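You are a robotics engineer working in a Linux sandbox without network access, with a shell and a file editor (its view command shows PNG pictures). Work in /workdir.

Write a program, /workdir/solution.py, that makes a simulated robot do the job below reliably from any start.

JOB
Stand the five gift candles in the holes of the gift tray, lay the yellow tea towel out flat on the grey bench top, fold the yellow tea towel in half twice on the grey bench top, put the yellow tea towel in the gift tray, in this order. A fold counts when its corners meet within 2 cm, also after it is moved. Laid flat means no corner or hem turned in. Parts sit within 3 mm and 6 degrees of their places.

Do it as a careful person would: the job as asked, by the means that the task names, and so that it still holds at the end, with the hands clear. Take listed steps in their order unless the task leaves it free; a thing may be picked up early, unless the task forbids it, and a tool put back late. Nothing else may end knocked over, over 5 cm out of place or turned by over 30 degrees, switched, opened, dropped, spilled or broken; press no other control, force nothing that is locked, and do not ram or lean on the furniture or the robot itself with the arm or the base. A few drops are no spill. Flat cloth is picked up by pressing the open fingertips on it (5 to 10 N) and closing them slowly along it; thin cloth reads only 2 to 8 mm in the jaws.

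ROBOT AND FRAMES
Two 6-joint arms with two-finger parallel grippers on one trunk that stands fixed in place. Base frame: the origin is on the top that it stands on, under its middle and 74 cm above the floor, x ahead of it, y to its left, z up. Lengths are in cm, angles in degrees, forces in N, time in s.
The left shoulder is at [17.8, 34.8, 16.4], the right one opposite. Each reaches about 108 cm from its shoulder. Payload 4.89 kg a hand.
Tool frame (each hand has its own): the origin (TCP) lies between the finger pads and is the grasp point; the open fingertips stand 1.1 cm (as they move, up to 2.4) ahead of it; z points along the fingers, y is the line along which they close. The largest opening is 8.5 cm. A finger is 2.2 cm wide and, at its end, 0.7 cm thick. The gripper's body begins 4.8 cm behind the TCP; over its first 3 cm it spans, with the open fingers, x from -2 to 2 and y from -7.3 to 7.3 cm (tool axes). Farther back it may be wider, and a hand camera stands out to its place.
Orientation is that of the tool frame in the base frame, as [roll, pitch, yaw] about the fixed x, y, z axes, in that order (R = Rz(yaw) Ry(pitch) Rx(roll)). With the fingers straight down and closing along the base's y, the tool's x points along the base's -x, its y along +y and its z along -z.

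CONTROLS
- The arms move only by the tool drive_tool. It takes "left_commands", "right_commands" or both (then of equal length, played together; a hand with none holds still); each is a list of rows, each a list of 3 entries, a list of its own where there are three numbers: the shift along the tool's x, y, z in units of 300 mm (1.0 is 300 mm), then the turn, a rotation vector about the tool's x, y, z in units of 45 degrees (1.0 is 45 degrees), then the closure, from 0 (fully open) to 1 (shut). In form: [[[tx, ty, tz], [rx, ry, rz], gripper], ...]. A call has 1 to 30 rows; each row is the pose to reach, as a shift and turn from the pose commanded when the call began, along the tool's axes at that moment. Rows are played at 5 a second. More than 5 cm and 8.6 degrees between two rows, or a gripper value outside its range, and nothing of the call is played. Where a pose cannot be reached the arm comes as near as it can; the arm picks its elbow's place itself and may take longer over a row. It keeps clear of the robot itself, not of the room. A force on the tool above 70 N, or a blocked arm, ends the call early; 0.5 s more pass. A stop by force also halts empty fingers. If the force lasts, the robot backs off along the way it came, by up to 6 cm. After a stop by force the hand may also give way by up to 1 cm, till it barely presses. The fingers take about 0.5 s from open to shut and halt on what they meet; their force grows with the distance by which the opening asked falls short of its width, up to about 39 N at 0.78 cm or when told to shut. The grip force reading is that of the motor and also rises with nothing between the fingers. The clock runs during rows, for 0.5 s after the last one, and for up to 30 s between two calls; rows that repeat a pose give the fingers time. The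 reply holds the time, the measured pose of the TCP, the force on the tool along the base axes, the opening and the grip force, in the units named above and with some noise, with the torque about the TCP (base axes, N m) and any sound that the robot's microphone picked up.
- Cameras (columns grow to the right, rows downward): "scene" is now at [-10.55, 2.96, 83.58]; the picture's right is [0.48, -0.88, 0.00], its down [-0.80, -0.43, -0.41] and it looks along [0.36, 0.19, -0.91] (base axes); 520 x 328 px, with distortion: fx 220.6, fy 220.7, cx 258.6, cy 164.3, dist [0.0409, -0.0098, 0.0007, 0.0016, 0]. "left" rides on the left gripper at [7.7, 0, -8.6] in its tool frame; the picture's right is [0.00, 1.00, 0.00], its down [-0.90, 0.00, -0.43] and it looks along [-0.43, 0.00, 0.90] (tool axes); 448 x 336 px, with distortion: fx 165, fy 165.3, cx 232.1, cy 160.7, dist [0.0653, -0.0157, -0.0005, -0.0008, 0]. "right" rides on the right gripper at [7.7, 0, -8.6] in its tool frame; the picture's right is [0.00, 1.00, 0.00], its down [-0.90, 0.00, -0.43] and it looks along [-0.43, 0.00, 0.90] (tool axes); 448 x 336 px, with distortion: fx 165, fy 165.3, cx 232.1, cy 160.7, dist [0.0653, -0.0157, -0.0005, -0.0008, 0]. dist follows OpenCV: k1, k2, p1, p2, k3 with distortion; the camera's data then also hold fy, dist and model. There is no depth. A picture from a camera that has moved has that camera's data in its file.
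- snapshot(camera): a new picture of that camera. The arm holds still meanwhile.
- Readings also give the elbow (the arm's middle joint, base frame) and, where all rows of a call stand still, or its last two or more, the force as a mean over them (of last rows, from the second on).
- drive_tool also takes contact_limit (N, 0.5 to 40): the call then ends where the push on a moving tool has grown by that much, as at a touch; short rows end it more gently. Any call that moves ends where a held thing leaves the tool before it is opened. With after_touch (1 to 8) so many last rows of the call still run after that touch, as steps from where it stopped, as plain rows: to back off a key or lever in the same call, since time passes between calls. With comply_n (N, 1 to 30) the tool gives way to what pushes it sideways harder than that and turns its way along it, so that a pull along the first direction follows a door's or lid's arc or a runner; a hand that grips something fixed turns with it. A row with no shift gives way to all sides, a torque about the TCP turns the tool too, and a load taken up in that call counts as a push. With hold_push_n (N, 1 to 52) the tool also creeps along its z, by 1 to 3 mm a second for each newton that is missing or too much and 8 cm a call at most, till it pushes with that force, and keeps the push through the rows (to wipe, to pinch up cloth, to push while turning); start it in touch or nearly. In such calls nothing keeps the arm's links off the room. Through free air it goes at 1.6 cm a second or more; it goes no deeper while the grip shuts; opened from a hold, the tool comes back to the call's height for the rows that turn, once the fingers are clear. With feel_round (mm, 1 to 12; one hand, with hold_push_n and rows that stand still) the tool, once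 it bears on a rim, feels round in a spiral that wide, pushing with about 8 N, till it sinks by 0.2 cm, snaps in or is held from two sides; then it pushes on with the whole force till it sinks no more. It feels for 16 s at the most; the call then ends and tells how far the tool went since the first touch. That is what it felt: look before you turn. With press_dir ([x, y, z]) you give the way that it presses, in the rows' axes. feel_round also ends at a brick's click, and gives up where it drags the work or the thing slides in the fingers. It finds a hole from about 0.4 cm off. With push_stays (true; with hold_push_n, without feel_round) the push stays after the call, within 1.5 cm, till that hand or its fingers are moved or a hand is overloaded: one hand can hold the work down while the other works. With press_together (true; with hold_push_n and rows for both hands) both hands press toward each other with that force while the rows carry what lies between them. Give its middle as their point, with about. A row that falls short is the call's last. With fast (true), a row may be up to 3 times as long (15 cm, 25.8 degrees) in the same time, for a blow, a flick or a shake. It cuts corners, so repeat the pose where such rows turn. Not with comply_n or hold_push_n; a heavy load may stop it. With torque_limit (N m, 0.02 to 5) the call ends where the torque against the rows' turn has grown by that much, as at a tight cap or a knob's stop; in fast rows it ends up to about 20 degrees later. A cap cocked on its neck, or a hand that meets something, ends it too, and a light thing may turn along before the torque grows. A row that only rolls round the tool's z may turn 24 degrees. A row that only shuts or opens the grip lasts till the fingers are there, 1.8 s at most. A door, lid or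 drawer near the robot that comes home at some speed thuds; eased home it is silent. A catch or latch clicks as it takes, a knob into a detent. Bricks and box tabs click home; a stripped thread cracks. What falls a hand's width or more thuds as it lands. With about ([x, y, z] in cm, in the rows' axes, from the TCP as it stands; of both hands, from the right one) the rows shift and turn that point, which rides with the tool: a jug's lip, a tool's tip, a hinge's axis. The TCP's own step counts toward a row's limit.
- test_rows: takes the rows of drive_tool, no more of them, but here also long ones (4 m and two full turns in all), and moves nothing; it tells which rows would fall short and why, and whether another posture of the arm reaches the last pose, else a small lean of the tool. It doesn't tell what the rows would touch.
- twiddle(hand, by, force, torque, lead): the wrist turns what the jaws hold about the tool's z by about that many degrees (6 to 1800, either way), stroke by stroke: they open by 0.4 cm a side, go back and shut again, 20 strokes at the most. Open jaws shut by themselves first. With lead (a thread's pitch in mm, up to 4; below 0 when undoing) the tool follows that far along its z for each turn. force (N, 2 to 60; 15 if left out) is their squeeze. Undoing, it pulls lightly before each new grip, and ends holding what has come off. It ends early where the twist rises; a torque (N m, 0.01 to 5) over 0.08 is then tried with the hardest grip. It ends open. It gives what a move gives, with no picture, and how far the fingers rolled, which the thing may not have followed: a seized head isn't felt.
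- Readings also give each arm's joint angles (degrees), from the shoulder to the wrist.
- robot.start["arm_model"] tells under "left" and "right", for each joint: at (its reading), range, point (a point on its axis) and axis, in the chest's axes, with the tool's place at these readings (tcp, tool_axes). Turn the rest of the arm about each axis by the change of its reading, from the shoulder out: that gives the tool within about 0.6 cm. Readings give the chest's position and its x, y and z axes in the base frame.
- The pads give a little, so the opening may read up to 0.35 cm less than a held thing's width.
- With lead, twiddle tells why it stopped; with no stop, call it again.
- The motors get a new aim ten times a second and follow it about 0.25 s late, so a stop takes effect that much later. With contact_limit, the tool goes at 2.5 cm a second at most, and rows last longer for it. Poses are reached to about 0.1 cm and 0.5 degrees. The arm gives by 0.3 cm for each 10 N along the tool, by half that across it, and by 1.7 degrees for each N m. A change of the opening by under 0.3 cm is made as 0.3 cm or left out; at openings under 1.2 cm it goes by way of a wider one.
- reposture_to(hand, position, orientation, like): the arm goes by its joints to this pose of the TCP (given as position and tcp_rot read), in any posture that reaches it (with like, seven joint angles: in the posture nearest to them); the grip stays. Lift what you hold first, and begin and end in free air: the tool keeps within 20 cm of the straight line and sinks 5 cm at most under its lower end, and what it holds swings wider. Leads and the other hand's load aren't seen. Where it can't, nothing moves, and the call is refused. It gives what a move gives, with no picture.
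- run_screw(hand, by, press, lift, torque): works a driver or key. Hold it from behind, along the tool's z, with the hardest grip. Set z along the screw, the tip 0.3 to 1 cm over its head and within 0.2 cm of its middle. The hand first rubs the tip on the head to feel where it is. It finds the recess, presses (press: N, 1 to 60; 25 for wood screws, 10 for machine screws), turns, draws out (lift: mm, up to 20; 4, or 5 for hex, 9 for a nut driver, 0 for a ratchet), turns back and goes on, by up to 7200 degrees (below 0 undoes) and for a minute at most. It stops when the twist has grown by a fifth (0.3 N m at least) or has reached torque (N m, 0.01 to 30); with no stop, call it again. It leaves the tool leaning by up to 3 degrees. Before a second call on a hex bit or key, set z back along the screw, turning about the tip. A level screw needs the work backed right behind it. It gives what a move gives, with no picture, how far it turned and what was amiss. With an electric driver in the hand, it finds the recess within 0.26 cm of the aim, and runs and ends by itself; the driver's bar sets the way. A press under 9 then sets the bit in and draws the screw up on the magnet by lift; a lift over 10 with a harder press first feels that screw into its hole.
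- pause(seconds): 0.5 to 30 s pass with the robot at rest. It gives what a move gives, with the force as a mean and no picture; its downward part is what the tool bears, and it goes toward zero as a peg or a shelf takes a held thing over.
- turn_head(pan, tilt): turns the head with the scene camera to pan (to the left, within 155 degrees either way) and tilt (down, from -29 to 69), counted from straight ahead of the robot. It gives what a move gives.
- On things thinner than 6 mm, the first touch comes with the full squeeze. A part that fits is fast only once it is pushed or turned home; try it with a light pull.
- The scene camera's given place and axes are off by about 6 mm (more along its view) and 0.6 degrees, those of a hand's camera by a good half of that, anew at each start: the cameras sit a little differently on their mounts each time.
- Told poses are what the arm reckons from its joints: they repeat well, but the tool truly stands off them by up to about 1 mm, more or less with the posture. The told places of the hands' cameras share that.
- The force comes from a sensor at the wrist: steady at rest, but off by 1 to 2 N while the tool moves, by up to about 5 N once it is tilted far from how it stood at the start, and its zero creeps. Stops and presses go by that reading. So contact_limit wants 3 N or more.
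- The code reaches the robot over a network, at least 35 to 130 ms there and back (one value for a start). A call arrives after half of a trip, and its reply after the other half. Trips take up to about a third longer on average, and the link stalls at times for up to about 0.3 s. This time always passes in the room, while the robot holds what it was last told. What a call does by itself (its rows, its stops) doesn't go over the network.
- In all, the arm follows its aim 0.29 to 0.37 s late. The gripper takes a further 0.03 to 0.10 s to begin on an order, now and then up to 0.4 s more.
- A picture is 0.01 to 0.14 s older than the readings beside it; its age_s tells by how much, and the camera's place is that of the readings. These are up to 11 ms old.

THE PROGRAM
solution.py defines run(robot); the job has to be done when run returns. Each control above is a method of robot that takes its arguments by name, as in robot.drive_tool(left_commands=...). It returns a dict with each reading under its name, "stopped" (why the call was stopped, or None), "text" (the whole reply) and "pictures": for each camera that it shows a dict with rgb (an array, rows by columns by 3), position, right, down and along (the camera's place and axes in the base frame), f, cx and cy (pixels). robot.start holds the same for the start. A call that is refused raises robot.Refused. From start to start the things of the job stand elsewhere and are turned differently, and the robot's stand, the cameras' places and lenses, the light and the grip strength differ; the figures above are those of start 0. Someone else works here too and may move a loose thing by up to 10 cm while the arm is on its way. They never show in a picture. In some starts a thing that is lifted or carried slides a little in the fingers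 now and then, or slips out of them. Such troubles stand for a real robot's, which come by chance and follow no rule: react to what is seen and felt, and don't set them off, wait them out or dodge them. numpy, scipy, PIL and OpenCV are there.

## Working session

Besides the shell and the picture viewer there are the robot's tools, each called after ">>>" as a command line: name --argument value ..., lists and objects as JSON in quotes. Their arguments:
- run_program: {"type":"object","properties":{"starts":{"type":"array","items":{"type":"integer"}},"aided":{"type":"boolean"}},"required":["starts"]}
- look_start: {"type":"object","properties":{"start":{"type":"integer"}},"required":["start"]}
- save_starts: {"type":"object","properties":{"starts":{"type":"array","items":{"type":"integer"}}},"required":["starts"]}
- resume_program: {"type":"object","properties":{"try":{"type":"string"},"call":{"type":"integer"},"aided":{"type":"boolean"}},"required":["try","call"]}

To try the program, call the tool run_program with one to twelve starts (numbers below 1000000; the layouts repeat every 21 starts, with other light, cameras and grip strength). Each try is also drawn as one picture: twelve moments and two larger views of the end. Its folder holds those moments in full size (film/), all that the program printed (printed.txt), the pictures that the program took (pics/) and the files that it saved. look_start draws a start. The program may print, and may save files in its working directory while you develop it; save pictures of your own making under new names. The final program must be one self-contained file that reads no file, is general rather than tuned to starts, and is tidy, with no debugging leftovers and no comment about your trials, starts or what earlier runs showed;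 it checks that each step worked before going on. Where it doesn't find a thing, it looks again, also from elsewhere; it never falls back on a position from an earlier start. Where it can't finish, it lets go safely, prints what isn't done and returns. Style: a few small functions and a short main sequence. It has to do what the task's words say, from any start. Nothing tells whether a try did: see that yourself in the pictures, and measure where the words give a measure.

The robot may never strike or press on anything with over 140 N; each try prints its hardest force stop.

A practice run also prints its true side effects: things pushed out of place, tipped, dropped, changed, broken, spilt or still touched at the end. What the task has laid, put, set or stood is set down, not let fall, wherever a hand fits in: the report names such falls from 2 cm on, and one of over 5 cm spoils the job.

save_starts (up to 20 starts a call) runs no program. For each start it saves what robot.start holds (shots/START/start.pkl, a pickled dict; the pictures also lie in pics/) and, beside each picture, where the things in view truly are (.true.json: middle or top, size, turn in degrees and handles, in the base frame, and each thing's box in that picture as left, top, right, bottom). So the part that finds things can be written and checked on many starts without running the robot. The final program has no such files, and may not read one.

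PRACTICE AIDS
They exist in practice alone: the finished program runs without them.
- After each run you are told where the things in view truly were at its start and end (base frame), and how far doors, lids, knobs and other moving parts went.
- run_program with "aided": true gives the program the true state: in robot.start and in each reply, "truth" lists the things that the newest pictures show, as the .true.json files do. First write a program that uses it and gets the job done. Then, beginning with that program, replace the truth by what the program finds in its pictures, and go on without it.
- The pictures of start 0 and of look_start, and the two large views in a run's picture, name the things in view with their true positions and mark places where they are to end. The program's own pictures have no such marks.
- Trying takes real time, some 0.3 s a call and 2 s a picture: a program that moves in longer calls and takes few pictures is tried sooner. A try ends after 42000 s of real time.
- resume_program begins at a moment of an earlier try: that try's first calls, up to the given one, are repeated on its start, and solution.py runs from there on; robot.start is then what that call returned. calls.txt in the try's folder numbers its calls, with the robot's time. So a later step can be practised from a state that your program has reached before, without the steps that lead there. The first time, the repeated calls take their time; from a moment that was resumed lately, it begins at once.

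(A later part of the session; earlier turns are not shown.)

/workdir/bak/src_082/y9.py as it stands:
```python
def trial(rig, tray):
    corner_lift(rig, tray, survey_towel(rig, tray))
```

```bash
cd /workdir; cat src/a_core.py src/b_vision.py src/c_tray.py src/d_room.py
```

```text
"""Stands five candles in the gift tray, then spreads and folds the tea towel and lays it in the tray.

Lengths are in cm, angles in degrees. A hand's pose is [x, y, z, lean_x, lean_y, yaw]: the fingers
point down and are turned by yaw, then the wrist is tipped toward (lean_x, lean_y).
"""
import contextlib
import itertools

import cv2
import numpy as np
from numpy.linalg import norm
from scipy import ndimage, optimize
from scipy.spatial.transform import Rotation

HANDS = ("left", "right")
SIDE = {"left": 1, "right": -1}
UP = np.array([0.0, 0.0, 1.0])
BENCH_FRONT, BACK_WALL, LEFT_WALL = 55.0, -23.6, 83.0
FULL_OPENING = 8.5


class Failed(Exception):
    """A step did not work."""


# ---------------------------------------------------------------- geometry

def heading(angle):
    return np.array([np.cos(np.radians(angle)), np.sin(np.radians(angle))])


def bearing(vector):
    return np.degrees(np.arctan2(vector[1], vector[0]))


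def wrap(angle, period=360.0):
    return (angle + period / 2) % period - period / 2


def unit(vector):
    return vector / np.maximum(norm(vector, axis=-1, keepdims=True), 1e-9)


def pose_at(xy, z, yaw=0.0, lean=(0.0, 0.0)):
    return np.array([xy[0], xy[1], z, lean[0], lean[1], yaw], float)


def shifted(pose, shift):
    return pose + np.r_[shift, np.zeros(6 - len(shift))]


def at_height(pose, z):
    return shifted(pose, UP * (z - pose[2]))


def tool_axes(pose):
    lean = Rotation.from_rotvec([-pose[4], pose[3], 0], degrees=True)
    return (lean * Rotation.from_euler("z", pose[5], degrees=True)).as_matrix() * [-1, 1, -1]


def pose_from(position, axes, near_yaw=0.0):
    back = -axes[:, 2]
    pose = pose_at(position, position[2], 0, unit(back[:2]) * bearing([back[2], norm(back[:2])]))
    turned = tool_axes(pose).T @ axes[:, 0]
    pose[5] = near_yaw + wrap(-bearing(turned) - near_yaw)
    return pose


def segment_distance(points, a, b):
    along = np.clip((points - a) @ (b - a) / ((b - a) @ (b - a)), 0, 1)
    return norm(points - a - along[..., None] * (b - a), axis=-1)


# ---------------------------------------------------------------- the robot

def rows_from(start, poses, openings):
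    axes = tool_axes(start)
    return [[(axes.T @ (pose - start)[:3] / 30).tolist(),
             (Rotation.from_matrix(axes.T @ tool_axes(pose)).as_rotvec(degrees=True) / 45).tolist(),
             float(np.clip(1 - opening / FULL_OPENING, 0, 1))] for pose, opening in zip(poses, openings)]


class Rig:
    """The robot, driven by poses in the base frame."""

    def __init__(self, robot):
        self.robot, self.state = robot, robot.start
        self.yaw = dict.fromkeys(HANDS, 0.0)
        self.opening = {hand: min(self.width(hand), FULL_OPENING) for hand in HANDS}
        self.mount = {camera: np.zeros(6) for camera in HANDS}
        self.base = {hand: np.add(robot.start["arm_model"][hand]["point"][0], robot.start["chest position"])
                     for hand in HANDS}

    def pose(self, hand):
        axes = Rotation.from_euler("xyz", self.state[hand + "_tcp_rot"], degrees=True).as_matrix()
        return pose_from(self.state[hand + "_position"], axes, self.yaw[hand])

    def width(self, hand):
        return self.state[hand + "_width"]

    def holds(self, hand):
        return self.opening[hand] == 0 and self.width(hand) > 0.08

    def picture(self, hand):
        reply = self.robot.snapshot(camera=hand)
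        self.truth = reply.get("truth")  # dbg
        return remounted(dict(reply["pictures"][hand], hand=hand), self.mount[hand])

    def margin(self, hand, pose):
        """How far the arm is from its limits, from itself, the head's post and the walls."""
        mirror = np.array([1, -1 if hand == "left" else 1, 1])
        base, tcp = self.base[hand] * mirror, pose[:3] * mirror
        x, y, z = tool_axes(pose).T * mirror
        wrist = tcp - 24.2 * z
        radius = norm((wrist - base)[:2])
        if radius < 15:
            return radius - 35
        out = np.r_[heading(bearing(wrist - base) - np.degrees(np.arcsin(13.4 / radius))), 0]
        side = np.array([-out[1], out[0], 0])
        link = unit(np.cross(z, side))
        forearm_end = wrist - 10 * link - 12.7 * side
        ahead, above = (forearm_end - base) @ out, (forearm_end - base)[2]
        reach = np.hypot(ahead, above)
        if not 13 < reach < 80:
            return min(reach - 13, 80 - reach) - 1
        shoulder = np.arctan2(ahead, above) - np.arccos((42.5 ** 2 + reach ** 2 - 39.2 ** 2) / (85 * reach))
        elbow = base + 42.5 * (np.sin(shoulder) * out + np.cos(shoulder) * UP)
        turned = bearing(out) - mirror[1] * pose[5]
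        roll = turned + wrap(bearing([-link @ x, np.cross(-link, x) @ z]) - turned)
        spread = np.outer((-1, 1), y) * (self.opening[hand] or self.width(hand)) / 2
        parts = np.array([forearm_end, wrist - 10 * link, wrist, tcp - 12 * z, tcp - 6 * z + 4 * y, tcp - 6 * z - 4 * y,
                          *(tcp + spread), tcp + z, tcp + 7.7 * x - 9.6 * z])
        radii = np.array([7.5, 6.8, 5.5, 5, 5.3, 5.3, 3.6, 3.6, 3 if self.opening[hand] else 3 + self.width(hand), 3.7])
        bodies = [(base * [1, 1, 0], base, 7.3), (base, base + 14 * side, 7.1),
                  (base + 13.8 * side, elbow + 13.8 * side, 7.2), (0 * UP, 2 * UP, 5.2), (0 * UP, 85 * UP, 3.5)]
        gaps = [np.min(segment_distance(parts, a, b) - radii) - size for a, b, size in bodies]
        walls = [min(elbow[0], (elbow + 19.5 * side)[0]) - 7.5 - BACK_WALL,
                 LEFT_WALL - 7 - max((np.array([forearm_end, wrist, parts[-1]]) * mirror)[:, 1])]
        limits = [80 - reach, reach - 13, radius - 19.8, (170 - abs(roll)) / 5, (0.96 - abs(z @ side)) * 50]
        return min(gaps + walls + limits)

    def apart(self, left, right):
        """The least distance between the arms at these poses, as seen from above."""
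        lines = []
        for hand, pose in zip(HANDS, (left, right)):
            joints = [pose[:2], pose[:2] - 24.2 * tool_axes(pose)[:2, 2], self.base[hand][:2] - (0, 12 * SIDE[hand])]
            lines.append(np.linspace(joints[:2], joints[1:], 20).reshape(-1, 2))
        return norm(lines[0][:, None] - lines[1], axis=-1).min()

    def stance(self, hand, pose, ways=range(0, 360, 20)):
        """The pose, tipped as little as gives the arm room, toward one of the bearings in `ways`."""
        for lean in (0, 10, 20, 30, 40, 50):
            options = [shifted(pose, np.r_[0, 0, 0, lean * heading(way)]) for way in (ways if lean else [0])]
            best = max(options, key=lambda option: self.margin(hand, option))
            if self.margin(hand, best) > 0.5:
                return best
        raise Failed(f"the {hand} hand can't reach {pose[:3].round()}")

    def route(self, hands, a, b, depth=3):
        """Poses of the hands that lead from a to b, by a detour where an arm would lack room."""
        between = np.linspace(a, b, 17)
        room = np.array([[self.margin(hand, pose) for hand, pose in zip(hands, poses)] for poses in between])
        lack = (np.minimum(room[[0, -1]].min(0) - 0.5, 0) - room).max(1)
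        if depth == 0 or lack.max() <= 0:
            return [b]
        away = 8 * (len(hands) == 1 and min(a[0, 2], b[0, 2]) > 12)
        via = np.array([self.stance(hand, shifted(pose, away * unit((pose[:3] - self.base[hand])[:2])))
                        for hand, pose in zip(hands, between[lack.argmax()])])
        return self.route(hands, a, via, depth - 1) + self.route(hands, via, b, depth - 1)

    def move(self, paths, opening=None, step=4.0, least=1, settle=0, **options):
        """Drives hands through their poses together, `step` cm a row. True if a move that feels its way was stopped."""
        hands = list(paths)
        points = [np.array([self.pose(hand) for hand in hands])]
        opened_by = 0
        for goal in np.stack([np.atleast_2d(path) for path in paths.values()], 1):
            for corner in self.route(hands, points[-1], goal):
                way = corner - points[-1]
                turn = norm(way[:, 3:5], axis=1) + abs(way[:, 5])
                count = max(least, norm(way[:, :3], axis=1).max() / step, turn.max() / 8)
                points.extend(np.linspace(points[-1], corner, int(np.ceil(count)) + 1)[1:])
            opened_by = opened_by or len(points) - 1
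        points = np.array(points + points[-1:] * settle)
        check_path(self, paths, points)  # dbg
        openings = [np.interp(range(len(points)), [0, opened_by], [now, now if opening is None else opening])
                    for now in map(self.opening.get, hands)]
        for first in range(1, len(points), 30):
            commands, part = {}, slice(first, first + 30)
            for k, hand in enumerate(hands):
                commands[hand + "_commands"] = rows_from(points[first - 1, k], points[part, k], openings[k][part])
                self.yaw[hand], self.opening[hand] = points[part, k, 5].mean(), openings[k][part][-1]
            try:
                self.state = self.robot.drive_tool(**commands, **options)
            except self.robot.Refused as refusal:
                raise Failed(str(refusal)) from refusal
            log_move(self, paths)  # dbg
            short = max(norm((self.pose(hand) - goal)[:3]) for hand, goal in zip(hands, points[part][-1]))
            if "left the tool" in self.state["text"] and all(map(self.opening.get, hands)):
                ends = dict(zip(hands, points[-1]))     # open fingers have only brushed something
                return self.move(ends, opening, step, 1, settle, **options)
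            if self.state["stopped"] and options:
                return True
            if self.state["stopped"] or "out of reach" in self.state["text"] and short > 1:
                raise Failed(self.state["stopped"] or "a pose is out of reach")
        return False

    def grip(self, hands, opening):
        self.move({hand: self.pose(hand) for hand in hands}, opening)


def finger_reach(opening):
    """How far the fingertips stand ahead of the TCP."""
    return 2.4 - 1.3 * (opening / FULL_OPENING) ** 2.6


def travel(rig, goals, opening=None):
    """Takes hands to their goals by a way that is clear of the things on the bench."""
    rig.move({hand: [rig.stance(hand, at_height(pose, max(pose[2], 13))) for pose in (rig.pose(hand), goal)] + [goal]
              for hand, goal in goals.items()}, opening, settle=1)


def park(rig, *hands):
    travel(rig, {hand: pose_at((46, 26 if hand == "left" else -52), 22) for hand in hands})


def let_go(rig, *hands):
    """Lowers what the hands hold until it bears, opens them and draws them back."""
    for hand in hands:
        with contextlib.suppress(Failed):
            rig.move({hand: rig.pose(hand)}, settle=3)
            if rig.holds(hand):
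                rig.move({hand: at_height(rig.pose(hand), 2)}, step=0.5, contact_limit=5)
        with contextlib.suppress(Failed):
            rig.grip([hand], rig.opening[hand] or min(rig.width(hand) + 2.4, FULL_OPENING))
            rig.move({hand: backed_off(rig.pose(hand))}, step=1.5)


def look_at(rig, hand, xy, height, yaw=0.0):
    """A picture straight down from this height, with xy in the part that the fingers leave free."""
    pose = pose_at(np.add(xy[:2], (3.3 + height / 3) * heading(yaw)), height - 11, yaw, 25 * heading(yaw))
    travel(rig, {hand: rig.stance(hand, pose)}, FULL_OPENING if rig.opening[hand] else 0)
    return rig.picture(hand)


# ---------------------------------------------------------------- cameras

def remounted(picture, mount):
    """The picture with its camera shifted and turned by `mount`, in the camera's own axes."""
    axes = np.array([picture["right"], picture["down"], picture["along"]]).T
    right, down, along = (axes @ Rotation.from_rotvec(mount[3:], degrees=True).as_matrix()).T
    return dict(picture, position=picture["position"] + axes @ mount[:3], right=right, down=down, along=along)


def project(picture, points):
    """Pixels (column, row) of points in the base frame."""
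    offset = points - picture["position"]
    depth = np.maximum(offset @ picture["along"], 1e-3)
    x, y = offset @ picture["right"] / depth, offset @ picture["down"] / depth
    k1, k2, p1, p2 = picture["dist"][:4]
    r2 = np.minimum(x * x + y * y, 4)
    gain = 1 + k1 * r2 + k2 * r2 * r2 + 2 * (p1 * y.clip(-2, 2) + p2 * x.clip(-2, 2))
    return np.stack([picture["f"] * (x * gain + p2 * r2) + picture["cx"],
                     picture["fy"] * (y * gain + p1 * r2) + picture["cy"]], -1)


def on_level(picture, points, z):
    """Where the camera's lines of sight through the points meet the height z."""
    rays = points - picture["position"]
    return picture["position"] + rays * ((z - picture["position"][2]) / rays[..., 2:])


def sample(image, pixels):
    pixels = pixels.astype(np.float32)
    return cv2.remap(np.asarray(image, np.float32), pixels[..., 0], pixels[..., 1], cv2.INTER_LINEAR)


def filled_hull(shape, pixels):
    return cv2.fillConvexPoly(np.zeros(shape, np.uint8), cv2.convexHull(pixels.round().astype(np.int32)), 1) > 0


def disc(radius):
    return cv2.getStructuringElement(cv2.MORPH_ELLIPSE, (2 * int(radius) + 1,) * 2)


class TopView:
    """A picture redrawn as a map of the bench at height z; rows run along x, columns along y."""
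    ORIGIN, SIZE, SCALE = np.array([-10.0, -70.0]), (80, 150), 5

    def __init__(self, picture, z=0.0):
        self.picture, self.z = picture, z
        self.xy = np.moveaxis(np.indices(np.multiply(self.SIZE, self.SCALE)), 0, -1) / self.SCALE + self.ORIGIN
        self.pixels = project(picture, np.insert(self.xy, 2, z, axis=-1))
        self.rgb = sample(picture["rgb"], self.pixels)

    def cells(self, xy):
        return ((xy[..., :2] - self.ORIGIN) * self.SCALE)[..., ::-1]

    def covered_by(self, points):
        """The part of the map that a convex body with these corners hides."""
        return filled_hull(self.rgb.shape[:2], self.cells(on_level(self.picture, points, self.z)))

    def bench_colour(self):
        high, low = self.rgb.max(-1), self.rgb.min(-1)
        grey = (low > 0.62 * high) & (high > 60) & (high < 235) & (self.xy[..., 0] < BENCH_FRONT - 1)
        return np.median(self.rgb[grey], axis=0) if grey.any() else np.full(3, 128.0)

    def balanced(self):
        """Colours scaled so that the bench is a neutral grey of about 1."""
        return (cv2.GaussianBlur(self.rgb, (0, 0), 0.8) + 1) / self.bench_colour()


# ---------------------------------------------------------------- seeing the tray

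TRAY_HALF, TRAY_HEIGHT, TRAY_FLOOR = np.array([15.0, 16.0]), 3.0, 0.5
FLOOR_MIDDLE, FLOOR_HALF = np.array([-2.9, 0.0]), np.array([11.5, 15.4])
HOLE_RADIUS = 2.05
HOLES = np.array([[11.5, 6.2 * k, 2.0] for k in range(-2, 3)])    # rims, in the tray's own frame
RING = np.insert(heading(np.arange(0, 360, 10)).T, 2, 0, axis=1)


class Tray:
    def __init__(self, middle, yaw):
        self.middle, self.yaw = np.array(middle[:2], float), yaw
        self.axes = Rotation.from_euler("z", yaw, degrees=True).as_matrix()
        self.holes = self.points(HOLES)

    def points(self, local):
        return np.asarray(local, float) @ self.axes.T + np.r_[self.middle, 0]

    def local(self, points):
        return (points[..., :2] - self.middle) @ self.axes[:2, :2]

    def box(self, middle=0.0, half=TRAY_HALF):
        """Points on the tray's bottom and top, or on a part of them."""
        return self.points(list(itertools.product(*np.linspace(middle - half, middle + half, 9).T, (0, TRAY_HEIGHT))))

    def is_at(self, other, within=2.0):
        return norm(self.box() - other.box(), axis=1).max() < within

    def distance(self, points):
        """How far points are beside the tray."""
        return norm(np.maximum(abs(self.local(points)) - TRAY_HALF, 0), axis=-1)

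    def clearance(self, points):
        """How far points are from the tray's floor, strip and walls."""
        local = self.local(points)
        to_strip = np.maximum(FLOOR_MIDDLE[0] + FLOOR_HALF[0] - local[..., 0], points[..., 2] - HOLES[0, 2])
        to_walls = np.maximum((TRAY_HALF - 0.6 - abs(local)).min(-1), points[..., 2] - TRAY_HEIGHT)
        return np.maximum(np.minimum.reduce([points[..., 2] - TRAY_FLOOR, to_strip, to_walls]), self.distance(points))


def find_hole(picture, guess):
    """The middle of a hole's rim near the guess, and whether it is plain to see."""
    for step in (0.3, 0.08, 0.02):
        places = guess + step * np.array(list(itertools.product(range(-4, 5), range(-4, 5), [0])))
        inside, outside = (sample(picture["rgb"], project(picture, places[:, None] + (HOLE_RADIUS + more) * RING)) + 1
                           for more in (-0.2, 0.2))
        red = np.median(outside, axis=1, keepdims=True)
        unlike = np.minimum(norm(np.array([inside, outside]) - red, axis=-1) / norm(red, axis=-1), 0.4).mean(-1)
        best = np.argmax(unlike[0] - unlike[1])
        guess = places[best]
    return guess, unlike[0, best] - unlike[1, best] > 0.05 and redness(red[best, 0]) > 0.25


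def redness(rgb):
    return np.log(rgb + 6) @ [1, -2, 1]


def outline_contrast(picture, tray, band):
    """How much more like wood the picture is just inside the tray's outline than just outside it."""
    normals = np.repeat([[1, 0], [-1, 0], [0, 1], [0, -1]], 25, axis=0)
    edge = TRAY_HALF * (normals + normals[:, ::-1] * np.tile(np.linspace(-0.96, 0.96, 25), 4)[:, None])
    eye = tray.local(picture["position"])
    heights = TRAY_HEIGHT * (np.sum((eye - edge) * normals, 1) < 0)
    points = tray.points([np.c_[edge + more * normals, heights] for more in (-band, band)])
    inside, outside = np.log(sample(picture["rgb"], project(picture, points)) + 6) @ [2, 0, -1]
    return np.tanh(inside - outside).mean()


def find_tray(picture):
    """The tray: roughly from its red strip, then from its outline."""
    view = TopView(picture, HOLES[0, 2])
    red = (redness(view.rgb) > 0.4) & (view.rgb[..., 0] > 1.5 * view.rgb[..., 1]) & (abs(view.xy[..., 1] - 20) < 50)
    labels, count = ndimage.label(cv2.dilate(red.astype(np.uint8), disc(3 * view.SCALE)))
    if not count:
        raise Failed("the tray is not in view")
    middle, size, angle = cv2.minAreaRect(view.xy[red & (labels == np.bincount(labels[red]).argmax())].astype(np.float32))
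    yaws = angle + (90 if size[0] > size[1] else 0) + np.array([0, 180])
    trays = [Tray(middle - HOLES[0, 0] * heading(yaw), wrap(yaw)) for yaw in yaws]
    picture = dict(picture, rgb=picture["rgb"].astype(np.float32))
    for step in (1, 0.3, 0.1, 0.03):
        trays = [max((Tray(tray.middle + step * np.array(change[:2]), tray.yaw + 2 * step * change[2]) for tray in trays
                      for change in itertools.product(range(-3, 4), repeat=3)),
                     key=lambda tray: outline_contrast(picture, tray, max(step, 0.45)))]
    log("  contrast", round(outline_contrast(picture, trays[0], 1), 2))  # dbg
    if outline_contrast(picture, trays[0], 1) < 0.25:
        raise Failed("the tray is not in view")
    return trays[0]


def fit_holes(tray, pictures, free, mounts=0):
    """The tray, and the errors of so many hand cameras' mounts, that agree best with the free holes seen."""
    seen = [(picture, k, project(picture, place)) for picture in pictures for k in free
            for place, plain in [find_hole(picture, tray.holes[k])] if plain]

    def unpack(change):
        return Tray(tray.middle + change[:2], tray.yaw + change[2]), dict(zip(HANDS, change[3:].reshape(-1, 6)))

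    def misses(change):
        moved, mount = unpack(change)
        pixels = [project(remounted(picture, mount.get(picture["hand"], np.zeros(6))), moved.holes[k]) - pixel
                  for picture, k, pixel in seen]
        return np.concatenate([change[:3], change[3:] / 0.3, np.ravel(pixels) / 0.3])

    return unpack(optimize.least_squares(misses, np.zeros(3 + 6 * mounts), loss="cauchy", f_scale=2).x)


def locate_tray(rig):
    """The tray and the picture that shows it; looks from several places if need be."""
    for xy, height in (((31, 20), 44), ((38, 10), 55), ((26, 28), 55)):
        picture = look_at(rig, "left", xy, height)
        with contextlib.suppress(Failed):
            return find_tray(picture), picture
    raise Failed("the tray can't be found")


def calibrate(rig):
    """Finds how the hand cameras sit on their mounts, from views of the holes; gives the tray."""
    park(rig, "right")
    tray, overview = locate_tray(rig)
    pictures = [overview] + [look_at(rig, "left", tray.holes[2], 30, yaw) for yaw in (0, -70, 60)]
    travel(rig, {"left": pose_at((45, 58), 25)})
    pictures += [look_at(rig, "right", tray.holes[2], height, yaw) for height, yaw in ((32, -80), (32, -10))]
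    pictures.append(look_at(rig, "right", (32, 0), 54))
    tray, rig.mount = fit_holes(tray, pictures, range(len(HOLES)), mounts=2)
    return tray


# ---------------------------------------------------------------- making room for the towel

def wall_grips(rig, hand, tray, goal):
    """The grips on the tray's free walls that a hand can keep on the way to the goal, each as its first and last pose."""
    spots = [(-14.7, y, 90) for y in (-11, 0, 11)] + [(x, y, 0) for x in (-10, 2) for y in (-15.7, 15.7)]
    for x, y, across in spots:
        yaws = wrap(tray.yaw + across, 180) + np.array([0, wrap(goal.yaw - tray.yaw)])
        for lean in (0, 20, -20):
            way = [pose_at(place.points([x, y, 0]), 4.1, yaw, lean * heading(yaw)) for place, yaw in zip((tray, goal), yaws)]
            if min(rig.margin(hand, at_height(pose, z)) for pose in way for z in (4, 10)) > 0.5:
                yield way
                break


def push_tray(rig, tray, goal):
    """Takes the tray by two walls and slides it."""
    pairs = list(itertools.product(*(wall_grips(rig, hand, tray, goal) for hand in HANDS)))
    if not pairs:
        raise Failed("the tray's walls are out of reach")
    ways = max(pairs, key=lambda ways: min(map(rig.apart, *ways)) + RANDOM.uniform(0, 4))
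    starts, ends = (dict(zip(HANDS, poses)) for poses in zip(*ways))
    travel(rig, {hand: at_height(pose, 7) for hand, pose in starts.items()}, 2.6)
    if not rig.move(starts, step=0.5, contact_limit=6):
        rig.move(starts, 0, least=3)
        rig.move(ends, step=0.5, contact_limit=20)
        rig.grip(HANDS, 2.6)
    rig.move({hand: at_height(rig.pose(hand), 9) for hand in HANDS})


def slide_tray(rig, goal):
    """Brings the tray to the goal; gives where it then stands."""
    for within in (1, 1.5, 2, 3):
        try:
            park(rig, "right")
            tray = locate_tray(rig)[0]
            log("tray", rig.robot.n, tray.middle, round(tray.yaw, 1), [(t["centre"], t["yaw"]) for t in truth(rig, "gift tray")])  # dbg
            if tray.is_at(goal, within):
                return tray
            push_tray(rig, tray, goal)
        except Failed as trouble:
            print("Taking the tray anew:", trouble)
            log("TROUBLE", trouble)  # dbg
            let_go(rig, *HANDS)
    raise Failed("the tray does not slide to its place")


def out_of_lane(tray):
    """The nearest place where the tray stands square and leaves room for the spread towel."""
    yaw = round(tray.yaw / 90) * 90
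    return Tray((np.clip(tray.middle[0] + 3, 34, 37), 20 if yaw % 180 else 21), yaw)
```

```bash
cd /workdir; cat rp.py sl.py hs4.py hs.py mkx.py; ls runs | tail -30; ls runs/084_start324 | head -30; cat runs/084_start324/printed.txt; wc -l runs/084_start324/calls.txt
```

```text
"""rp.py run [first last]: replays the towel surveys of an unaided run -> v/a.png"""
import sys,glob,json,cv2,numpy as np
import importlib.util
from mont import mont
def load_solution(path='solution.py'):
    spec=importlib.util.spec_from_file_location('S',path); S=importlib.util.module_from_spec(spec); spec.loader.exec_module(S); return S
import os
S=load_solution(os.environ.get('SOL','bak/final_059.py'))
MOUNT={}
def pictures(r):
    calls=[l.split() for l in open(r+'/calls.txt') if 'snapshot' in l]
    fs=sorted((f for f in glob.glob(r+'/pics/*.png') if '/000_' not in f),key=lambda f:int(f.split('/')[-1].split('_')[0]))
    out=[]
    for c,f in zip(calls,fs):
        j=json.load(open(f[:-3]+'json')); j=j.get('camera',j) if isinstance(j.get('camera'),dict) else j
        p={k:(np.array(v) if isinstance(v,list) else v) for k,v in j.items()}
        p.update(rgb=cv2.imread(f)[:,:,::-1].copy(),hand=f.split('_')[-1][:-4],call=int(c[0]),t=float(c[1]),file=f); out.append(p)
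    tray=S.find_tray(out[0]); tray,mount=S.fit_holes(tray,out[:7],range(5),mounts=2)
    MOUNT.update(mount)
    return [S.remounted(p,mount[p['hand']]) for p in out]
def is_survey(p): return p['hand']=='right' and abs(p['position'][2]-54)<4 and abs(p['position'][1]-S.LANE)<4
def details(t,L,W):
    n=np.linalg.norm
    sides=[*(n(t.far-t.near,axis=1)-L),*(n(np.diff([t.far,t.near],axis=1),axis=2)[:,0]-W)]
    blunt=[n(t.outline-c,axis=1).min() for c in (*t.far,*t.near)]
    return np.round(sides,1),np.round(blunt,1),round((t.area-L*W)/(L+W),2)
def draw(t,outline=True):
    v=t.view; im=v.rgb.copy()
    if outline: cv2.polylines(im,[np.round(v.cells(t.outline)).astype(np.int32)],True,(0,0,255),1)
    return np.ascontiguousarray(im[370:50:-1,420:130:-1,::-1].clip(0,255).astype(np.uint8))
def kind(t):
    c=[(S.TOWEL_LENGTH,S.TOWEL_WIDTH),(S.TOWEL_LENGTH/2,S.TOWEL_WIDTH),(S.TOWEL_WIDTH,S.TOWEL_LENGTH/2),(S.TOWEL_WIDTH/2,S.TOWEL_LENGTH/2)]
    m=[t.misfit(*x) for x in c]; k=int(np.argmin(m)); return k,m[k],c[k]
if __name__=='__main__':
    r=glob.glob('runs/'+sys.argv[1])[0]; a,b=map(int,sys.argv[2:4]) if len(sys.argv)>3 else (0,9999)
    ims=[];ls=[]
    for p in pictures(r):
        if is_survey(p) and a<=p['call']<=b:
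            try: t=S.Towel(p,S.find_tray(p))
            except S.Failed as e: print(p['call'],e); continue
            k,m,c=kind(t)
            print(p['call'],p['t'],'area',round(t.area),'kind',k,round(m,2),*(details(t,*c) if m<3 else []),'far',t.far.round(1).tolist())
            ims.append(draw(t)); ls.append(f"{p['call']} k{k} {m:.1f}")
    mont(ims,'v/a.png',int(sys.argv[4]) if len(sys.argv)>4 else 7,float(sys.argv[5]) if len(sys.argv)>5 else 0.7,ls)
from rp import *
np.set_printoptions(precision=2,suppress=True,linewidth=200)
ps=pictures('runs/084_start322')[-3:]
tray=S.find_tray(ps[0]); P=[S.with_wax(q,tray) for q in ps]
print(tray.middle,tray.yaw)
for h in tray.holes:
    rings=np.r_[h[:2],5.7]+np.multiply.outer((1.3,2.5),S.RING)
    top,around=np.stack([S.sample(p['layers'][...,2],S.project(p,rings)) for p in P[::2]],1)
    rim=(np.median(top,axis=1,keepdims=True)-around).max(0)
    print(h,np.quantile(top,.25,axis=1),np.quantile(rim,.1))
ims=[p['rgb'][:,:,::-1].copy() for p in ps]+[cv2.cvtColor((np.clip(p['layers'][...,3],0,1)*255).astype(np.uint8),cv2.COLOR_GRAY2BGR) for p in P]
mont(ims,'v/a.png',3,1.2,[str(i) for i in range(6)])
from rp import *
import pickle
from multiprocessing import Pool
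cv2.setNumThreads(1)
O=load_solution('bak/final_082.py')
R=pickle.load(open('/tmp/hs.pkl','rb'))
def one(i):
    r,o=R[i]; out=[]
    for n,ps in enumerate(o[:13]):
        try: tray=S.find_tray(ps[0])
        except S.Failed: continue
        P=[S.with_wax(q,tray) for q in ps]
        for k,h in enumerate(tray.holes): out.append((r,n,k,bool(O.is_filled(P,h)),bool(S.is_filled(P[::2],h))))
    return out
if __name__=='__main__':
    F=sum(Pool(2).map(one,range(len(R))),[]); print(len(F),sum(f[4] for f in F),[f for f in F if f[3]!=f[4]])
from rp import *
import pickle
from multiprocessing import Pool
def one(r):
    ps=pictures(r); out=[]; i=7
    while i<len(ps)-2:
        p=ps[i]
        if all(q['hand']=='left' for q in ps[i:i+3]) and abs(ps[i+1]['position'][2]-44)<3.5 and abs(ps[i+2]['position'][2]-47)<3.5 and abs(ps[i+1]['position'][1]-46)<25 and p['position'][2]>40:
            out.append([{k:v for k,v in q.items()} for q in ps[i:i+3]]); i+=3
        else: i+=1
    return r,out
if __name__=='__main__':
    rs=sorted(sum((glob.glob(f'runs/{a}_start*') for a in ('059','065','067','068','077','082')),[]))
    R=Pool(2).map(one,rs); pickle.dump(R,open('/tmp/hs.pkl','wb')); print([(r[-3:],len(o)) for r,o in R])
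"""Builds a resume experiment: mkx.py module run ; the module defines trial(rig, tray)."""
import sys,os
r=f'runs/{sys.argv[2]}'
if os.path.exists(r+'/log.txt'): mt=[l for l in open(r+'/log.txt') if l.startswith('mount')][0][6:].strip()
else:
    import rp; rp.pictures(r); mt=str({h:m.round(3).tolist() for h,m in rp.MOUNT.items()})
open('src/x7.py','w').write(f'''def run(robot):
    rig = make_rig(robot)
    rig.mount = {{h: np.array(m) for h, m in {mt}.items()}}; log('mount', {mt})
    try:
        trial(rig, find_tray(look_at(rig, "right", (32, LANE), 54)))
    except Failed as e:
        log('FAILED', e); log(rig.state['text']); rig.picture('right'); log_towel(rig, 'end')
''')
os.system(f'./mk.sh a_core dbg b_vision c_tray d_candle d_handle d_room e_towel f_main {sys.argv[1]} x7')
077_start307
078_start307
079_start307
080_start307
081_start296
082_start308
082_start309
082_start310
082_start311
082_start312
082_start313
082_start314
082_start315
082_start316
082_start317
082_start318
082_start319
083_start319
084_start320
084_start321
084_start322
084_start323
084_start324
084_start325
084_start326
084_start327
084_start328
084_start329
084_start330
084_start331
calls.txt
film
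film.png
pics
printed.txt
solution.py
Looking at the candles anew: the way to the candle is blocked
Looking at the candles anew: the way to the candle is blocked
Looking at the candles anew: the way to the candle is blocked
Looking at the candles anew: the way to the candle is blocked
Looking at the candles anew: the way to the candle is blocked
Looking at the candles anew: the way to the candle is blocked
Looking at the candles anew: the candle is not in the fingers
Looking at the candles anew: the candle is not where it seemed to be
Looking at the candles anew: the candle is not where it seemed to be
Looking at the candles anew: the candle is not where it seemed to be
Looking at the candles anew: the candle is not where it seemed to be
Looking at the candles anew: the candle is not where it seemed to be
Looking at the candles anew: the candle is not where it seemed to be
Looking at the candles anew: the candle is not where it seemed to be
Looking at the candles anew: the candle is not where it seemed to be
Looking at the candles anew: the candle is not where it seemed to be
Looking at the candles anew: the candle is not where it seemed to be
Not done: stand the candles in the tray; spread and fold the towel and lay it in the tray. Reason: not all candles stand in their holes
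494 runs/084_start324/calls.txt
```

```bash
cd /workdir; cat runs/084_start324/calls.txt | awk '{printf "%s | ", $0} NR%6==0{print ""}' | cut -c1-260; cat src/y9.py src/dbg.py
```

```text
1 3.1 s drive_tool | 2 7.0 s drive_tool | 3 7.2 s snapshot | 4 9.7 s drive_tool | 5 9.7 s snapshot | 6 13.7 s drive_tool | 
7 13.7 s snapshot | 8 19.4 s drive_tool | 9 19.4 s snapshot | 10 23.0 s drive_tool | 11 27.3 s drive_tool | 12 27.3 s snapshot | 
13 31.0 s drive_tool | 14 31.1 s snapshot | 15 34.0 s drive_tool | 16 34.0 s snapshot | 17 37.3 s drive_tool | 18 39.4 s drive_tool | 
19 39.5 s snapshot | 20 43.4 s drive_tool | 21 45.5 s drive_tool | 22 45.5 s snapshot | 23 49.8 s drive_tool | 24 49.9 s snapshot | 
25 54.0 s drive_tool | 26 54.0 s snapshot | 27 57.2 s drive_tool | 28 57.2 s snapshot | 29 67.8 s drive_tool | 30 67.8 s snapshot | 
31 70.2 s drive_tool | 32 70.3 s snapshot | 33 72.5 s drive_tool | 34 72.5 s snapshot | 35 77.5 s drive_tool | 36 77.5 s snapshot | 
37 81.1 s drive_tool | 38 83.2 s drive_tool | 39 84.9 s drive_tool | 40 87.8 s drive_tool | 41 90.3 s drive_tool | 42 94.5 s drive_tool | 
43 95.8 s drive_tool | 44 97.5 s drive_tool | 45 100.0 s drive_tool | 46 100.1 s snapshot | 47 104.5 s drive_tool | 48 104.5 s snapshot | 
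49 108.6 s drive_tool | 50 108.7 s snapshot | 51 111.8 s drive_tool | 52 111.9 s snapshot | 53 124.7 s drive_tool | 54 124.7 s snapshot | 
55 127.0 s drive_tool | 56 127.0 s snapshot | 57 129.2 s drive_tool | 58 129.2 s snapshot | 59 136.7 s drive_tool | 60 136.7 s snapshot | 
61 140.3 s drive_tool | 62 142.4 s drive_tool | 63 144.1 s drive_tool | 64 149.7 s drive_tool | 65 152.2 s drive_tool | 66 156.1 s drive_tool | 
67 157.4 s drive_tool | 68 159.1 s drive_tool | 69 162.8 s drive_tool | 70 162.9 s snapshot | 71 167.3 s drive_tool | 72 167.3 s snapshot | 
73 171.4 s drive_tool | 74 171.5 s snapshot | 75 174.7 s drive_tool | 76 174.7 s snapshot | 77 186.7 s drive_tool | 78 186.7 s snapshot | 
79 189.2 s drive_tool | 80 189.2 s snapshot | 81 191.4 s drive_tool | 82 191.4 s snapshot | 83 198.4 s drive_tool | 84 198.4 s snapshot | 
85 202.1 s drive_tool | 86 203.6 s drive_tool | 87 204.5 s drive_tool | 88 206.2 s drive_tool | 89 211.1 s drive_tool | 90 211.2 s snapshot | 
91 215.6 s drive_tool | 92 215.6 s snapshot | 93 219.7 s drive_tool | 94 219.8 s snapshot | 95 222.9 s drive_tool | 96 223.0 s snapshot | 
97 232.8 s drive_tool | 98 232.8 s snapshot | 99 235.0 s drive_tool | 100 235.1 s snapshot | 101 237.3 s drive_tool | 102 237.3 s snapshot | 
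103 244.7 s drive_tool | 104 244.8 s snapshot | 105 248.4 s drive_tool | 106 250.6 s drive_tool | 107 252.3 s drive_tool | 108 256.9 s drive_tool | 
109 259.5 s drive_tool | 110 261.2 s drive_tool | 111 264.2 s drive_tool | 112 268.7 s drive_tool | 113 270.0 s drive_tool | 114 271.7 s drive_tool | 
115 274.2 s drive_tool | 116 274.2 s snapshot | 117 278.6 s drive_tool | 118 278.6 s snapshot | 119 282.8 s drive_tool | 120 282.8 s snapshot | 
121 286.0 s drive_tool | 122 286.0 s snapshot | 123 296.2 s drive_tool | 124 296.2 s snapshot | 125 298.4 s drive_tool | 126 298.5 s snapshot | 
127 300.7 s drive_tool | 128 300.7 s snapshot | 129 308.3 s drive_tool | 130 308.3 s snapshot | 131 312.1 s drive_tool | 132 313.6 s drive_tool | 
133 314.5 s drive_tool | 134 316.2 s drive_tool | 135 321.6 s drive_tool | 136 321.7 s snapshot | 137 326.1 s drive_tool | 138 326.1 s snapshot | 
139 330.2 s drive_tool | 140 330.3 s snapshot | 141 333.5 s drive_tool | 142 333.5 s snapshot | 143 344.3 s drive_tool | 144 344.3 s snapshot | 
145 346.5 s drive_tool | 146 346.6 s snapshot | 147 348.8 s drive_tool | 148 348.8 s snapshot | 149 355.3 s drive_tool | 150 355.4 s snapshot | 
151 359.0 s drive_tool | 152 360.7 s drive_tool | 153 362.4 s drive_tool | 154 367.8 s drive_tool | 155 370.4 s drive_tool | 156 372.1 s drive_tool | 
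157 375.2 s drive_tool | 158 380.0 s drive_tool | 159 381.2 s drive_tool | 160 382.9 s drive_tool | 161 386.3 s drive_tool | 162 386.3 s snapshot | 
163 390.6 s drive_tool | 164 390.7 s snapshot | 165 394.8 s drive_tool | 166 394.9 s snapshot | 167 397.6 s drive_tool | 168 397.7 s snapshot | 
169 407.1 s drive_tool | 170 407.1 s snapshot | 171 409.5 s drive_tool | 172 409.6 s snapshot | 173 411.8 s drive_tool | 174 411.8 s snapshot | 
175 418.5 s drive_tool | 176 418.6 s snapshot | 177 422.5 s drive_tool | 178 424.0 s drive_tool | 179 424.9 s drive_tool | 180 426.6 s drive_tool | 
181 431.5 s drive_tool | 182 431.6 s snapshot | 183 435.9 s drive_tool | 184 436.0 s snapshot | 185 440.1 s drive_tool | 186 440.1 s snapshot | 
187 442.9 s drive_tool | 188 443.0 s snapshot | 189 451.8 s drive_tool | 190 451.9 s snapshot | 191 454.1 s drive_tool | 192 454.2 s snapshot | 
193 456.4 s drive_tool | 194 456.4 s snapshot | 195 463.1 s drive_tool | 196 463.2 s snapshot | 197 466.9 s drive_tool | 198 468.4 s drive_tool | 
199 469.3 s drive_tool | 200 471.0 s drive_tool | 201 475.9 s drive_tool | 202 476.0 s snapshot | 203 480.3 s drive_tool | 204 480.4 s snapshot | 
205 484.5 s drive_tool | 206 484.5 s snapshot | 207 487.3 s drive_tool | 208 487.3 s snapshot | 209 495.8 s drive_tool | 210 495.8 s snapshot | 
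211 498.2 s drive_tool | 212 498.2 s snapshot | 213 500.4 s drive_tool | 214 500.5 s snapshot | 215 507.2 s drive_tool | 216 507.3 s snapshot | 
217 511.4 s drive_tool | 218 512.9 s drive_tool | 219 513.8 s drive_tool | 220 515.5 s drive_tool | 221 520.4 s drive_tool | 222 520.4 s snapshot | 
223 524.7 s drive_tool | 224 524.8 s snapshot | 225 528.9 s drive_tool | 226 528.9 s snapshot | 227 531.7 s drive_tool | 228 531.8 s snapshot | 
229 540.7 s drive_tool | 230 540.7 s snapshot | 231 543.2 s drive_tool | 232 543.3 s snapshot | 233 545.5 s drive_tool | 234 545.5 s snapshot | 
235 552.2 s drive_tool | 236 552.3 s snapshot | 237 556.0 s drive_tool | 238 557.5 s drive_tool | 239 558.4 s drive_tool | 240 560.1 s drive_tool | 
241 565.0 s drive_tool | 242 565.0 s snapshot | 243 569.4 s drive_tool | 244 569.4 s snapshot | 245 573.5 s drive_tool | 246 573.6 s snapshot | 
247 576.3 s drive_tool | 248 576.4 s snapshot | 249 586.6 s drive_tool | 250 586.7 s snapshot | 251 588.9 s drive_tool | 252 588.9 s snapshot | 
253 591.1 s drive_tool | 254 591.1 s snapshot | 255 596.4 s drive_tool | 256 596.4 s snapshot | 257 600.2 s drive_tool | 258 602.9 s drive_tool | 
259 604.4 s drive_tool | 260 605.4 s drive_tool | 261 606.5 s drive_tool | 262 608.2 s drive_tool | 263 611.9 s drive_tool | 264 612.0 s snapshot | 
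265 616.3 s drive_tool | 266 616.4 s snapshot | 267 620.5 s drive_tool | 268 620.5 s snapshot | 269 623.3 s drive_tool | 270 623.3 s snapshot | 
271 632.8 s drive_tool | 272 632.8 s snapshot | 273 635.2 s drive_tool | 274 635.3 s snapshot | 275 637.5 s drive_tool | 276 637.5 s snapshot | 
277 639.3 s drive_tool | 278 640.2 s drive_tool | 279 642.0 s drive_tool | 280 644.2 s drive_tool | 281 644.3 s snapshot | 282 648.6 s drive_tool | 
283 648.7 s snapshot | 284 652.8 s drive_tool | 285 652.8 s snapshot | 286 655.6 s drive_tool | 287 655.6 s snapshot | 288 664.9 s drive_tool | 
289 665.0 s snapshot | 290 667.2 s drive_tool | 291 667.2 s snapshot | 292 669.4 s drive_tool | 293 669.5 s snapshot | 294 671.2 s drive_tool | 
295 672.1 s drive_tool | 296 673.8 s drive_tool | 297 676.1 s drive_tool | 298 676.2 s snapshot | 299 680.5 s drive_tool | 300 680.6 s snapshot | 
301 684.7 s drive_tool | 302 684.7 s snapshot | 303 687.5 s drive_tool | 304 687.6 s snapshot | 305 697.2 s drive_tool | 306 697.3 s snapshot | 
307 699.7 s drive_tool | 308 699.7 s snapshot | 309 701.9 s drive_tool | 310 702.0 s snapshot | 311 707.5 s drive_tool | 312 713.6 s drive_tool | 
313 719.1 s drive_tool | 314 721.6 s drive_tool | 315 725.1 s drive_tool | 316 725.2 s snapshot | 317 729.5 s drive_tool | 318 729.6 s snapshot | 
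319 733.7 s drive_tool | 320 733.7 s snapshot | 321 736.5 s drive_tool | 322 736.5 s snapshot | 323 745.2 s drive_tool | 324 745.3 s snapshot | 
325 747.5 s drive_tool | 326 747.6 s snapshot | 327 749.8 s drive_tool | 328 749.8 s snapshot | 329 751.6 s drive_tool | 330 752.7 s drive_tool | 
331 754.4 s drive_tool | 332 757.1 s drive_tool | 333 757.1 s snapshot | 334 761.4 s drive_tool | 335 761.5 s snapshot | 336 765.6 s drive_tool | 
337 765.6 s snapshot | 338 768.4 s drive_tool | 339 768.4 s snapshot | 340 777.8 s drive_tool | 341 777.9 s snapshot | 342 780.3 s drive_tool | 
343 780.3 s snapshot | 344 782.5 s drive_tool | 345 782.5 s snapshot | 346 784.3 s drive_tool | 347 785.2 s drive_tool | 348 786.9 s drive_tool | 
349 789.2 s drive_tool | 350 789.2 s snapshot | 351 793.5 s drive_tool | 352 793.6 s snapshot | 353 797.7 s drive_tool | 354 797.8 s snapshot | 
355 800.5 s drive_tool | 356 800.5 s snapshot | 357 809.2 s drive_tool | 358 809.3 s snapshot | 359 811.7 s drive_tool | 360 811.7 s snapshot | 
361 813.9 s drive_tool | 362 814.0 s snapshot | 363 815.7 s drive_tool | 364 816.6 s drive_tool | 365 818.3 s drive_tool | 366 820.6 s drive_tool | 
367 820.7 s snapshot | 368 825.0 s drive_tool | 369 825.0 s snapshot | 370 829.1 s drive_tool | 371 829.2 s snapshot | 372 832.0 s drive_tool | 
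373 832.0 s snapshot | 374 841.4 s drive_tool | 375 841.4 s snapshot | 376 843.8 s drive_tool | 377 843.9 s snapshot | 378 846.1 s drive_tool | 
379 846.1 s snapshot | 380 850.3 s drive_tool | 381 850.3 s snapshot | 382 854.6 s drive_tool | 383 854.7 s snapshot | 384 858.8 s drive_tool | 
385 858.8 s snapshot | 386 861.6 s drive_tool | 387 861.6 s snapshot | 388 870.6 s drive_tool | 389 870.6 s snapshot | 390 873.0 s drive_tool | 
391 873.1 s snapshot | 392 875.3 s drive_tool | 393 875.3 s snapshot | 394 877.1 s drive_tool | 395 878.0 s drive_tool | 396 879.6 s drive_tool | 
397 882.0 s drive_tool | 398 882.0 s snapshot | 399 886.3 s drive_tool | 400 886.4 s snapshot | 401 890.5 s drive_tool | 402 890.5 s snapshot | 
403 893.3 s drive_tool | 404 893.3 s snapshot | 405 902.9 s drive_tool | 406 902.9 s snapshot | 407 905.3 s drive_tool | 408 905.4 s snapshot | 
409 907.6 s drive_tool | 410 907.6 s snapshot | 411 909.4 s drive_tool | 412 910.3 s drive_tool | 413 912.0 s drive_tool | 414 914.3 s drive_tool | 
415 914.3 s snapshot | 416 918.6 s drive_tool | 417 918.7 s snapshot | 418 922.8 s drive_tool | 419 922.8 s snapshot | 420 925.6 s drive_tool | 
421 925.6 s snapshot | 422 935.1 s drive_tool | 423 935.2 s snapshot | 424 937.4 s drive_tool | 425 937.4 s snapshot | 426 939.6 s drive_tool | 
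427 939.6 s snapshot | 428 941.4 s drive_tool | 429 942.3 s drive_tool | 430 944.0 s drive_tool | 431 946.3 s drive_tool | 432 946.5 s snapshot | 
433 950.8 s drive_tool | 434 950.9 s snapshot | 435 955.0 s drive_tool | 436 955.0 s snapshot | 437 957.8 s drive_tool | 438 957.8 s snapshot | 
439 966.9 s drive_tool | 440 967.0 s snapshot | 441 969.1 s drive_tool | 442 969.2 s snapshot | 443 971.4 s drive_tool | 444 971.4 s snapshot | 
445 973.2 s drive_tool | 446 974.1 s drive_tool | 447 975.8 s drive_tool | 448 978.1 s drive_tool | 449 978.1 s snapshot | 450 982.5 s drive_tool | 
451 982.6 s snapshot | 452 986.7 s drive_tool | 453 986.8 s snapshot | 454 989.5 s drive_tool | 455 989.5 s snapshot | 456 998.4 s drive_tool | 
457 998.5 s snapshot | 458 1000.8 s drive_tool | 459 1000.9 s snapshot | 460 1003.1 s drive_tool | 461 1003.1 s snapshot | 462 1004.9 s drive_tool | 
463 1005.8 s drive_tool | 464 1007.5 s drive_tool | 465 1009.8 s drive_tool | 466 1009.8 s snapshot | 467 1014.1 s drive_tool | 468 1014.2 s snapshot | 
469 1018.3 s drive_tool | 470 1018.3 s snapshot | 471 1021.1 s drive_tool | 472 1021.1 s snapshot | 473 1029.9 s drive_tool | 474 1029.9 s snapshot | 
475 1032.1 s drive_tool | 476 1032.2 s snapshot | 477 1034.4 s drive_tool | 478 1034.4 s snapshot | 479 1040.0 s drive_tool | 480 1040.1 s snapshot | 
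481 1043.7 s drive_tool | 482 1045.8 s drive_tool | 483 1047.5 s drive_tool | 484 1051.4 s drive_tool | 485 1053.9 s drive_tool | 486 1058.0 s drive_tool | 
487 1059.3 s drive_tool | 488 1061.0 s drive_tool | 489 1062.5 s drive_tool | 490 1063.4 s drive_tool | 491 1065.1 s drive_tool | 492 1066.6 s drive_tool | 
493 1067.5 s drive_tool | 494 1069.2 s drive_tool | 
def trial(rig, tray):
    stand_candles(rig); log('DONE')
import pickle, time
T0 = time.time()
def log(*a):
    with np.printoptions(precision=2, suppress=True, linewidth=200):
        print(*a, file=open('log.txt', 'a'))
def check_path(rig, paths, points):
    for k, hand in enumerate(paths):
        m = [rig.margin(hand, p) for p in points[1::2, k]]
        if min(m) < 0: log('   !! margin', hand, round(min(m), 1), points[1::2, k][int(np.argmin(m))])
def log_move(rig, paths):
    s = rig.state
    for h in paths:
        log(f"   . {rig.robot.n} t={s['time']} {h}", rig.pose(h), 'F', s[h + '_wrist_force'], 'w', s[h + '_width'], s[h + '_grip_force'])
    for line in s['text'].split('\n'):
        if not line.startswith(('time', 'left_', 'right_', 'chest', 'head', 'left joints', 'right joints', 'stops so', 'hardest', 'the hardest')) and 'hardest' not in line:
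            log('   !' if 'as much as was asked' in line else '   !!', line[:50] if 'as much as was asked' in line else line)
def truth(rig, name):
    return [t for t in (getattr(rig, 'truth', None) or []) if t['name'] == name and 'centre' in t]
def log_towel(rig, tag):
    t = truth(rig, 'yellow tea towel')
    log('#', tag, 'call', rig.robot.n, 't', rig.state['time'], 'real', round(time.time() - T0), *([t[0]['own_corners'], t[0]['lies_open'], t[0]['top_z']] if t else []))
NDUMP = [0]
def dump(name, rgb):
    cv2.imwrite(f'd{NDUMP[0]:03d}_{name}.png', np.ascontiguousarray(np.clip(rgb, 0, 255).astype(np.uint8)[:, :, ::-1])); NDUMP[0] += 1
def show_towel(rig, towel, tag, *marks):
    log_towel(rig, tag)
    v = towel.view; im = v.rgb.copy()
    cv2.polylines(im, [np.round(v.cells(towel.outline)).astype(np.int32)], True, (0, 0, 255), 1)
    for p in marks:
        cv2.drawMarker(im, tuple(np.round(v.cells(np.array(p))).astype(int).tolist()), (255, 0, 0), 0, 7)
    for t in truth(rig, 'yellow tea towel'):
        for c in t['own_corners']:
            cv2.circle(im, tuple(np.round(v.cells(np.array(c))).astype(int).tolist()), 3, (0, 255, 0), 1)
    log('  area', round(towel.area), *marks)
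    dump(tag, im[360:40:-1, 440:90:-1])
class Counted:
    def __init__(self, robot): self.r, self.n, self.start, self.Refused = robot, 0, robot.start, robot.Refused
    def __getattr__(self, name):
        def call(**k):
            self.n += 1
            return getattr(self.r, name)(**k)
        return call
def make_rig(robot):
    robot = Counted(robot)
    if 'arm_model' not in robot.start:
        robot.start = dict(robot.start, arm_model={'left': {'point': [[6, 42, 0]]}, 'right': {'point': [[6, -42, 0]]}})
    rig = Rig(robot); rig.truth = robot.start.get('truth')
    for h in HANDS:
        if rig.width(h) < 1.2: rig.opening[h] = 0
    return rig
def log_candle(rig, tag, *cs):
    T = truth(rig, 'gift candle'); out = []
    for c in cs:
        if T:
            t = min(T, key=lambda t: norm(t['centre'] - c.middle)); out += [(c.middle - t['centre']) @ tool_axes(rig.pose('left')), f"{c.tilt:.0f}:{t['tilt']} s{c.score:.2f}"]
        else: out += [c.middle, f"{c.tilt:.0f} s{c.score:.2f}"]
    if out: log(' ', tag, rig.robot.n, *out)
def keep(rig, pictures, **k):
    ps = [{a: b for a, b in p.items() if a != 'layers'} for p in (pictures if isinstance(pictures, list) else [pictures])]
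    pickle.dump(dict(pictures=ps, truth=rig.truth, pose=rig.pose('left'), n=rig.robot.n, **k), open('keep.pkl', 'ab'))
FITS, WICK, GOAL, HEM = [], [], [], []
OFFSETS = []
def test_offset():
    o = OFFSETS.pop(0) if OFFSETS else (0, 0)
    if any(o): log('  OFFSET', o)
    return o
def log_fold(rig):
    for t in truth(rig, 'yellow tea towel'):
        c = np.array(t['own_corners']); d = np.sort([norm(a - b) for a, b in itertools.combinations(c, 2)])
        log('STAGE fold', rig.robot.n, d[d < 12].round(1), t['top_z'], t['centre'])
def log_depth(rig):
    for t in truth(rig, 'yellow tea towel'):
        c = np.array(t['own_corners'])
        log('depth', *[((c - tip) @ tool_axes(rig.pose(h))[:, 2])[norm(c - tip, axis=1) < 6].round(1) * -1 for h, tip in zip(HANDS, fingertips(rig))])
```

```bash
cd /workdir; cat sl2.py sl3.py mont.py; ls -la /tmp/hs.pkl
```

```text
from rp import *
np.set_printoptions(precision=1,suppress=True,linewidth=200)
ps=pictures('runs/082_start319')
i=0
while i<len(ps)-3:
    p=ps[i]
    if p['call']>=100 and abs(ps[i+1]['position'][2]-44)<3.5 and abs(ps[i+2]['position'][2]-47)<3.5 and abs(ps[i+3]['position'][2]-30)<3.5:
        tray=S.find_tray(p); P=[S.with_wax(q,tray) for q in ps[i:i+3]]
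        filled=np.array([S.is_filled(P,h) for h in tray.holes])
        q=[[round(float(np.quantile(S.sample(x['layers'][...,2],S.project(x,np.r_[h[:2],5.7]+1.3*S.RING[None])),0.25)),2) for x in P] for h in tray.holes[[0,-1]]]
        loose=S.find_loose(P,tray,[S.standing_in_tray(h) for h in tray.holes[filled]],[])
        print(p['call'],filled*1,q,[(c.middle,round(c.tilt),round(c.score,2)) for c in loose],flush=True)
        i+=4
    else: i+=1
from rp import *
import pickle
np.set_printoptions(precision=0,suppress=True,linewidth=220)
R=pickle.load(open('/tmp/hs.pkl','rb'))
for r,o in R:
    txt=open(r+'/printed.txt').read()
    if 'candles anew: stopped' not in txt or len(o)>13: continue
    print(r); prev=None
    for ps in o[:-2]:
        tray=S.find_tray(ps[0]); P=[S.with_wax(q,tray) for q in ps]
        filled=np.array([S.is_filled(P[::2],h) for h in tray.holes])
        L=S.find_loose(P,tray,[S.standing_in_tray(h) for h in tray.holes[filled]],[])
        if prev is not None:
            new=[c for c in L if min(np.linalg.norm(c.middle-p.middle) for p in prev)>2]; gone=[p for p in prev if not L or min(np.linalg.norm(c.middle-p.middle) for c in L)>2]
            if new: print('   call',ps[0]['call'],'from',[p.middle[:2] for p in gone],'to',[(c.middle[:2],round(c.tilt)) for c in new],flush=True)
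        prev=L or prev
import sys,cv2,numpy as np
def mont(files,out,cols=3,scale=1,labels=None):
    ims=[cv2.imread(f) if isinstance(f,str) else f for f in files]
    h=max(i.shape[0] for i in ims);w=max(i.shape[1] for i in ims)
    rows=(len(ims)+cols-1)//cols
    M=np.zeros((rows*h,cols*w,3),np.uint8)
    for k,i in enumerate(ims):
        i=i.copy()
        if labels: cv2.putText(i,str(labels[k]),(3,14),0,0.5,(255,255,0),1)
        M[k//cols*h:k//cols*h+i.shape[0],k%cols*w:k%cols*w+i.shape[1]]=i
    if scale!=1: M=cv2.resize(M,None,fx=scale,fy=scale,interpolation=cv2.INTER_CUBIC if scale>1 else cv2.INTER_AREA)
    cv2.imwrite(out,M)
if __name__=='__main__':
    f=sys.argv[4:]
    mont(f,sys.argv[1],int(sys.argv[2]),float(sys.argv[3]),['/'.join(x.split('/')[-3::2]) for x in f])
-rw-r--r-- 1 agent agent 832852220 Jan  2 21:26 /tmp/hs.pkl
```

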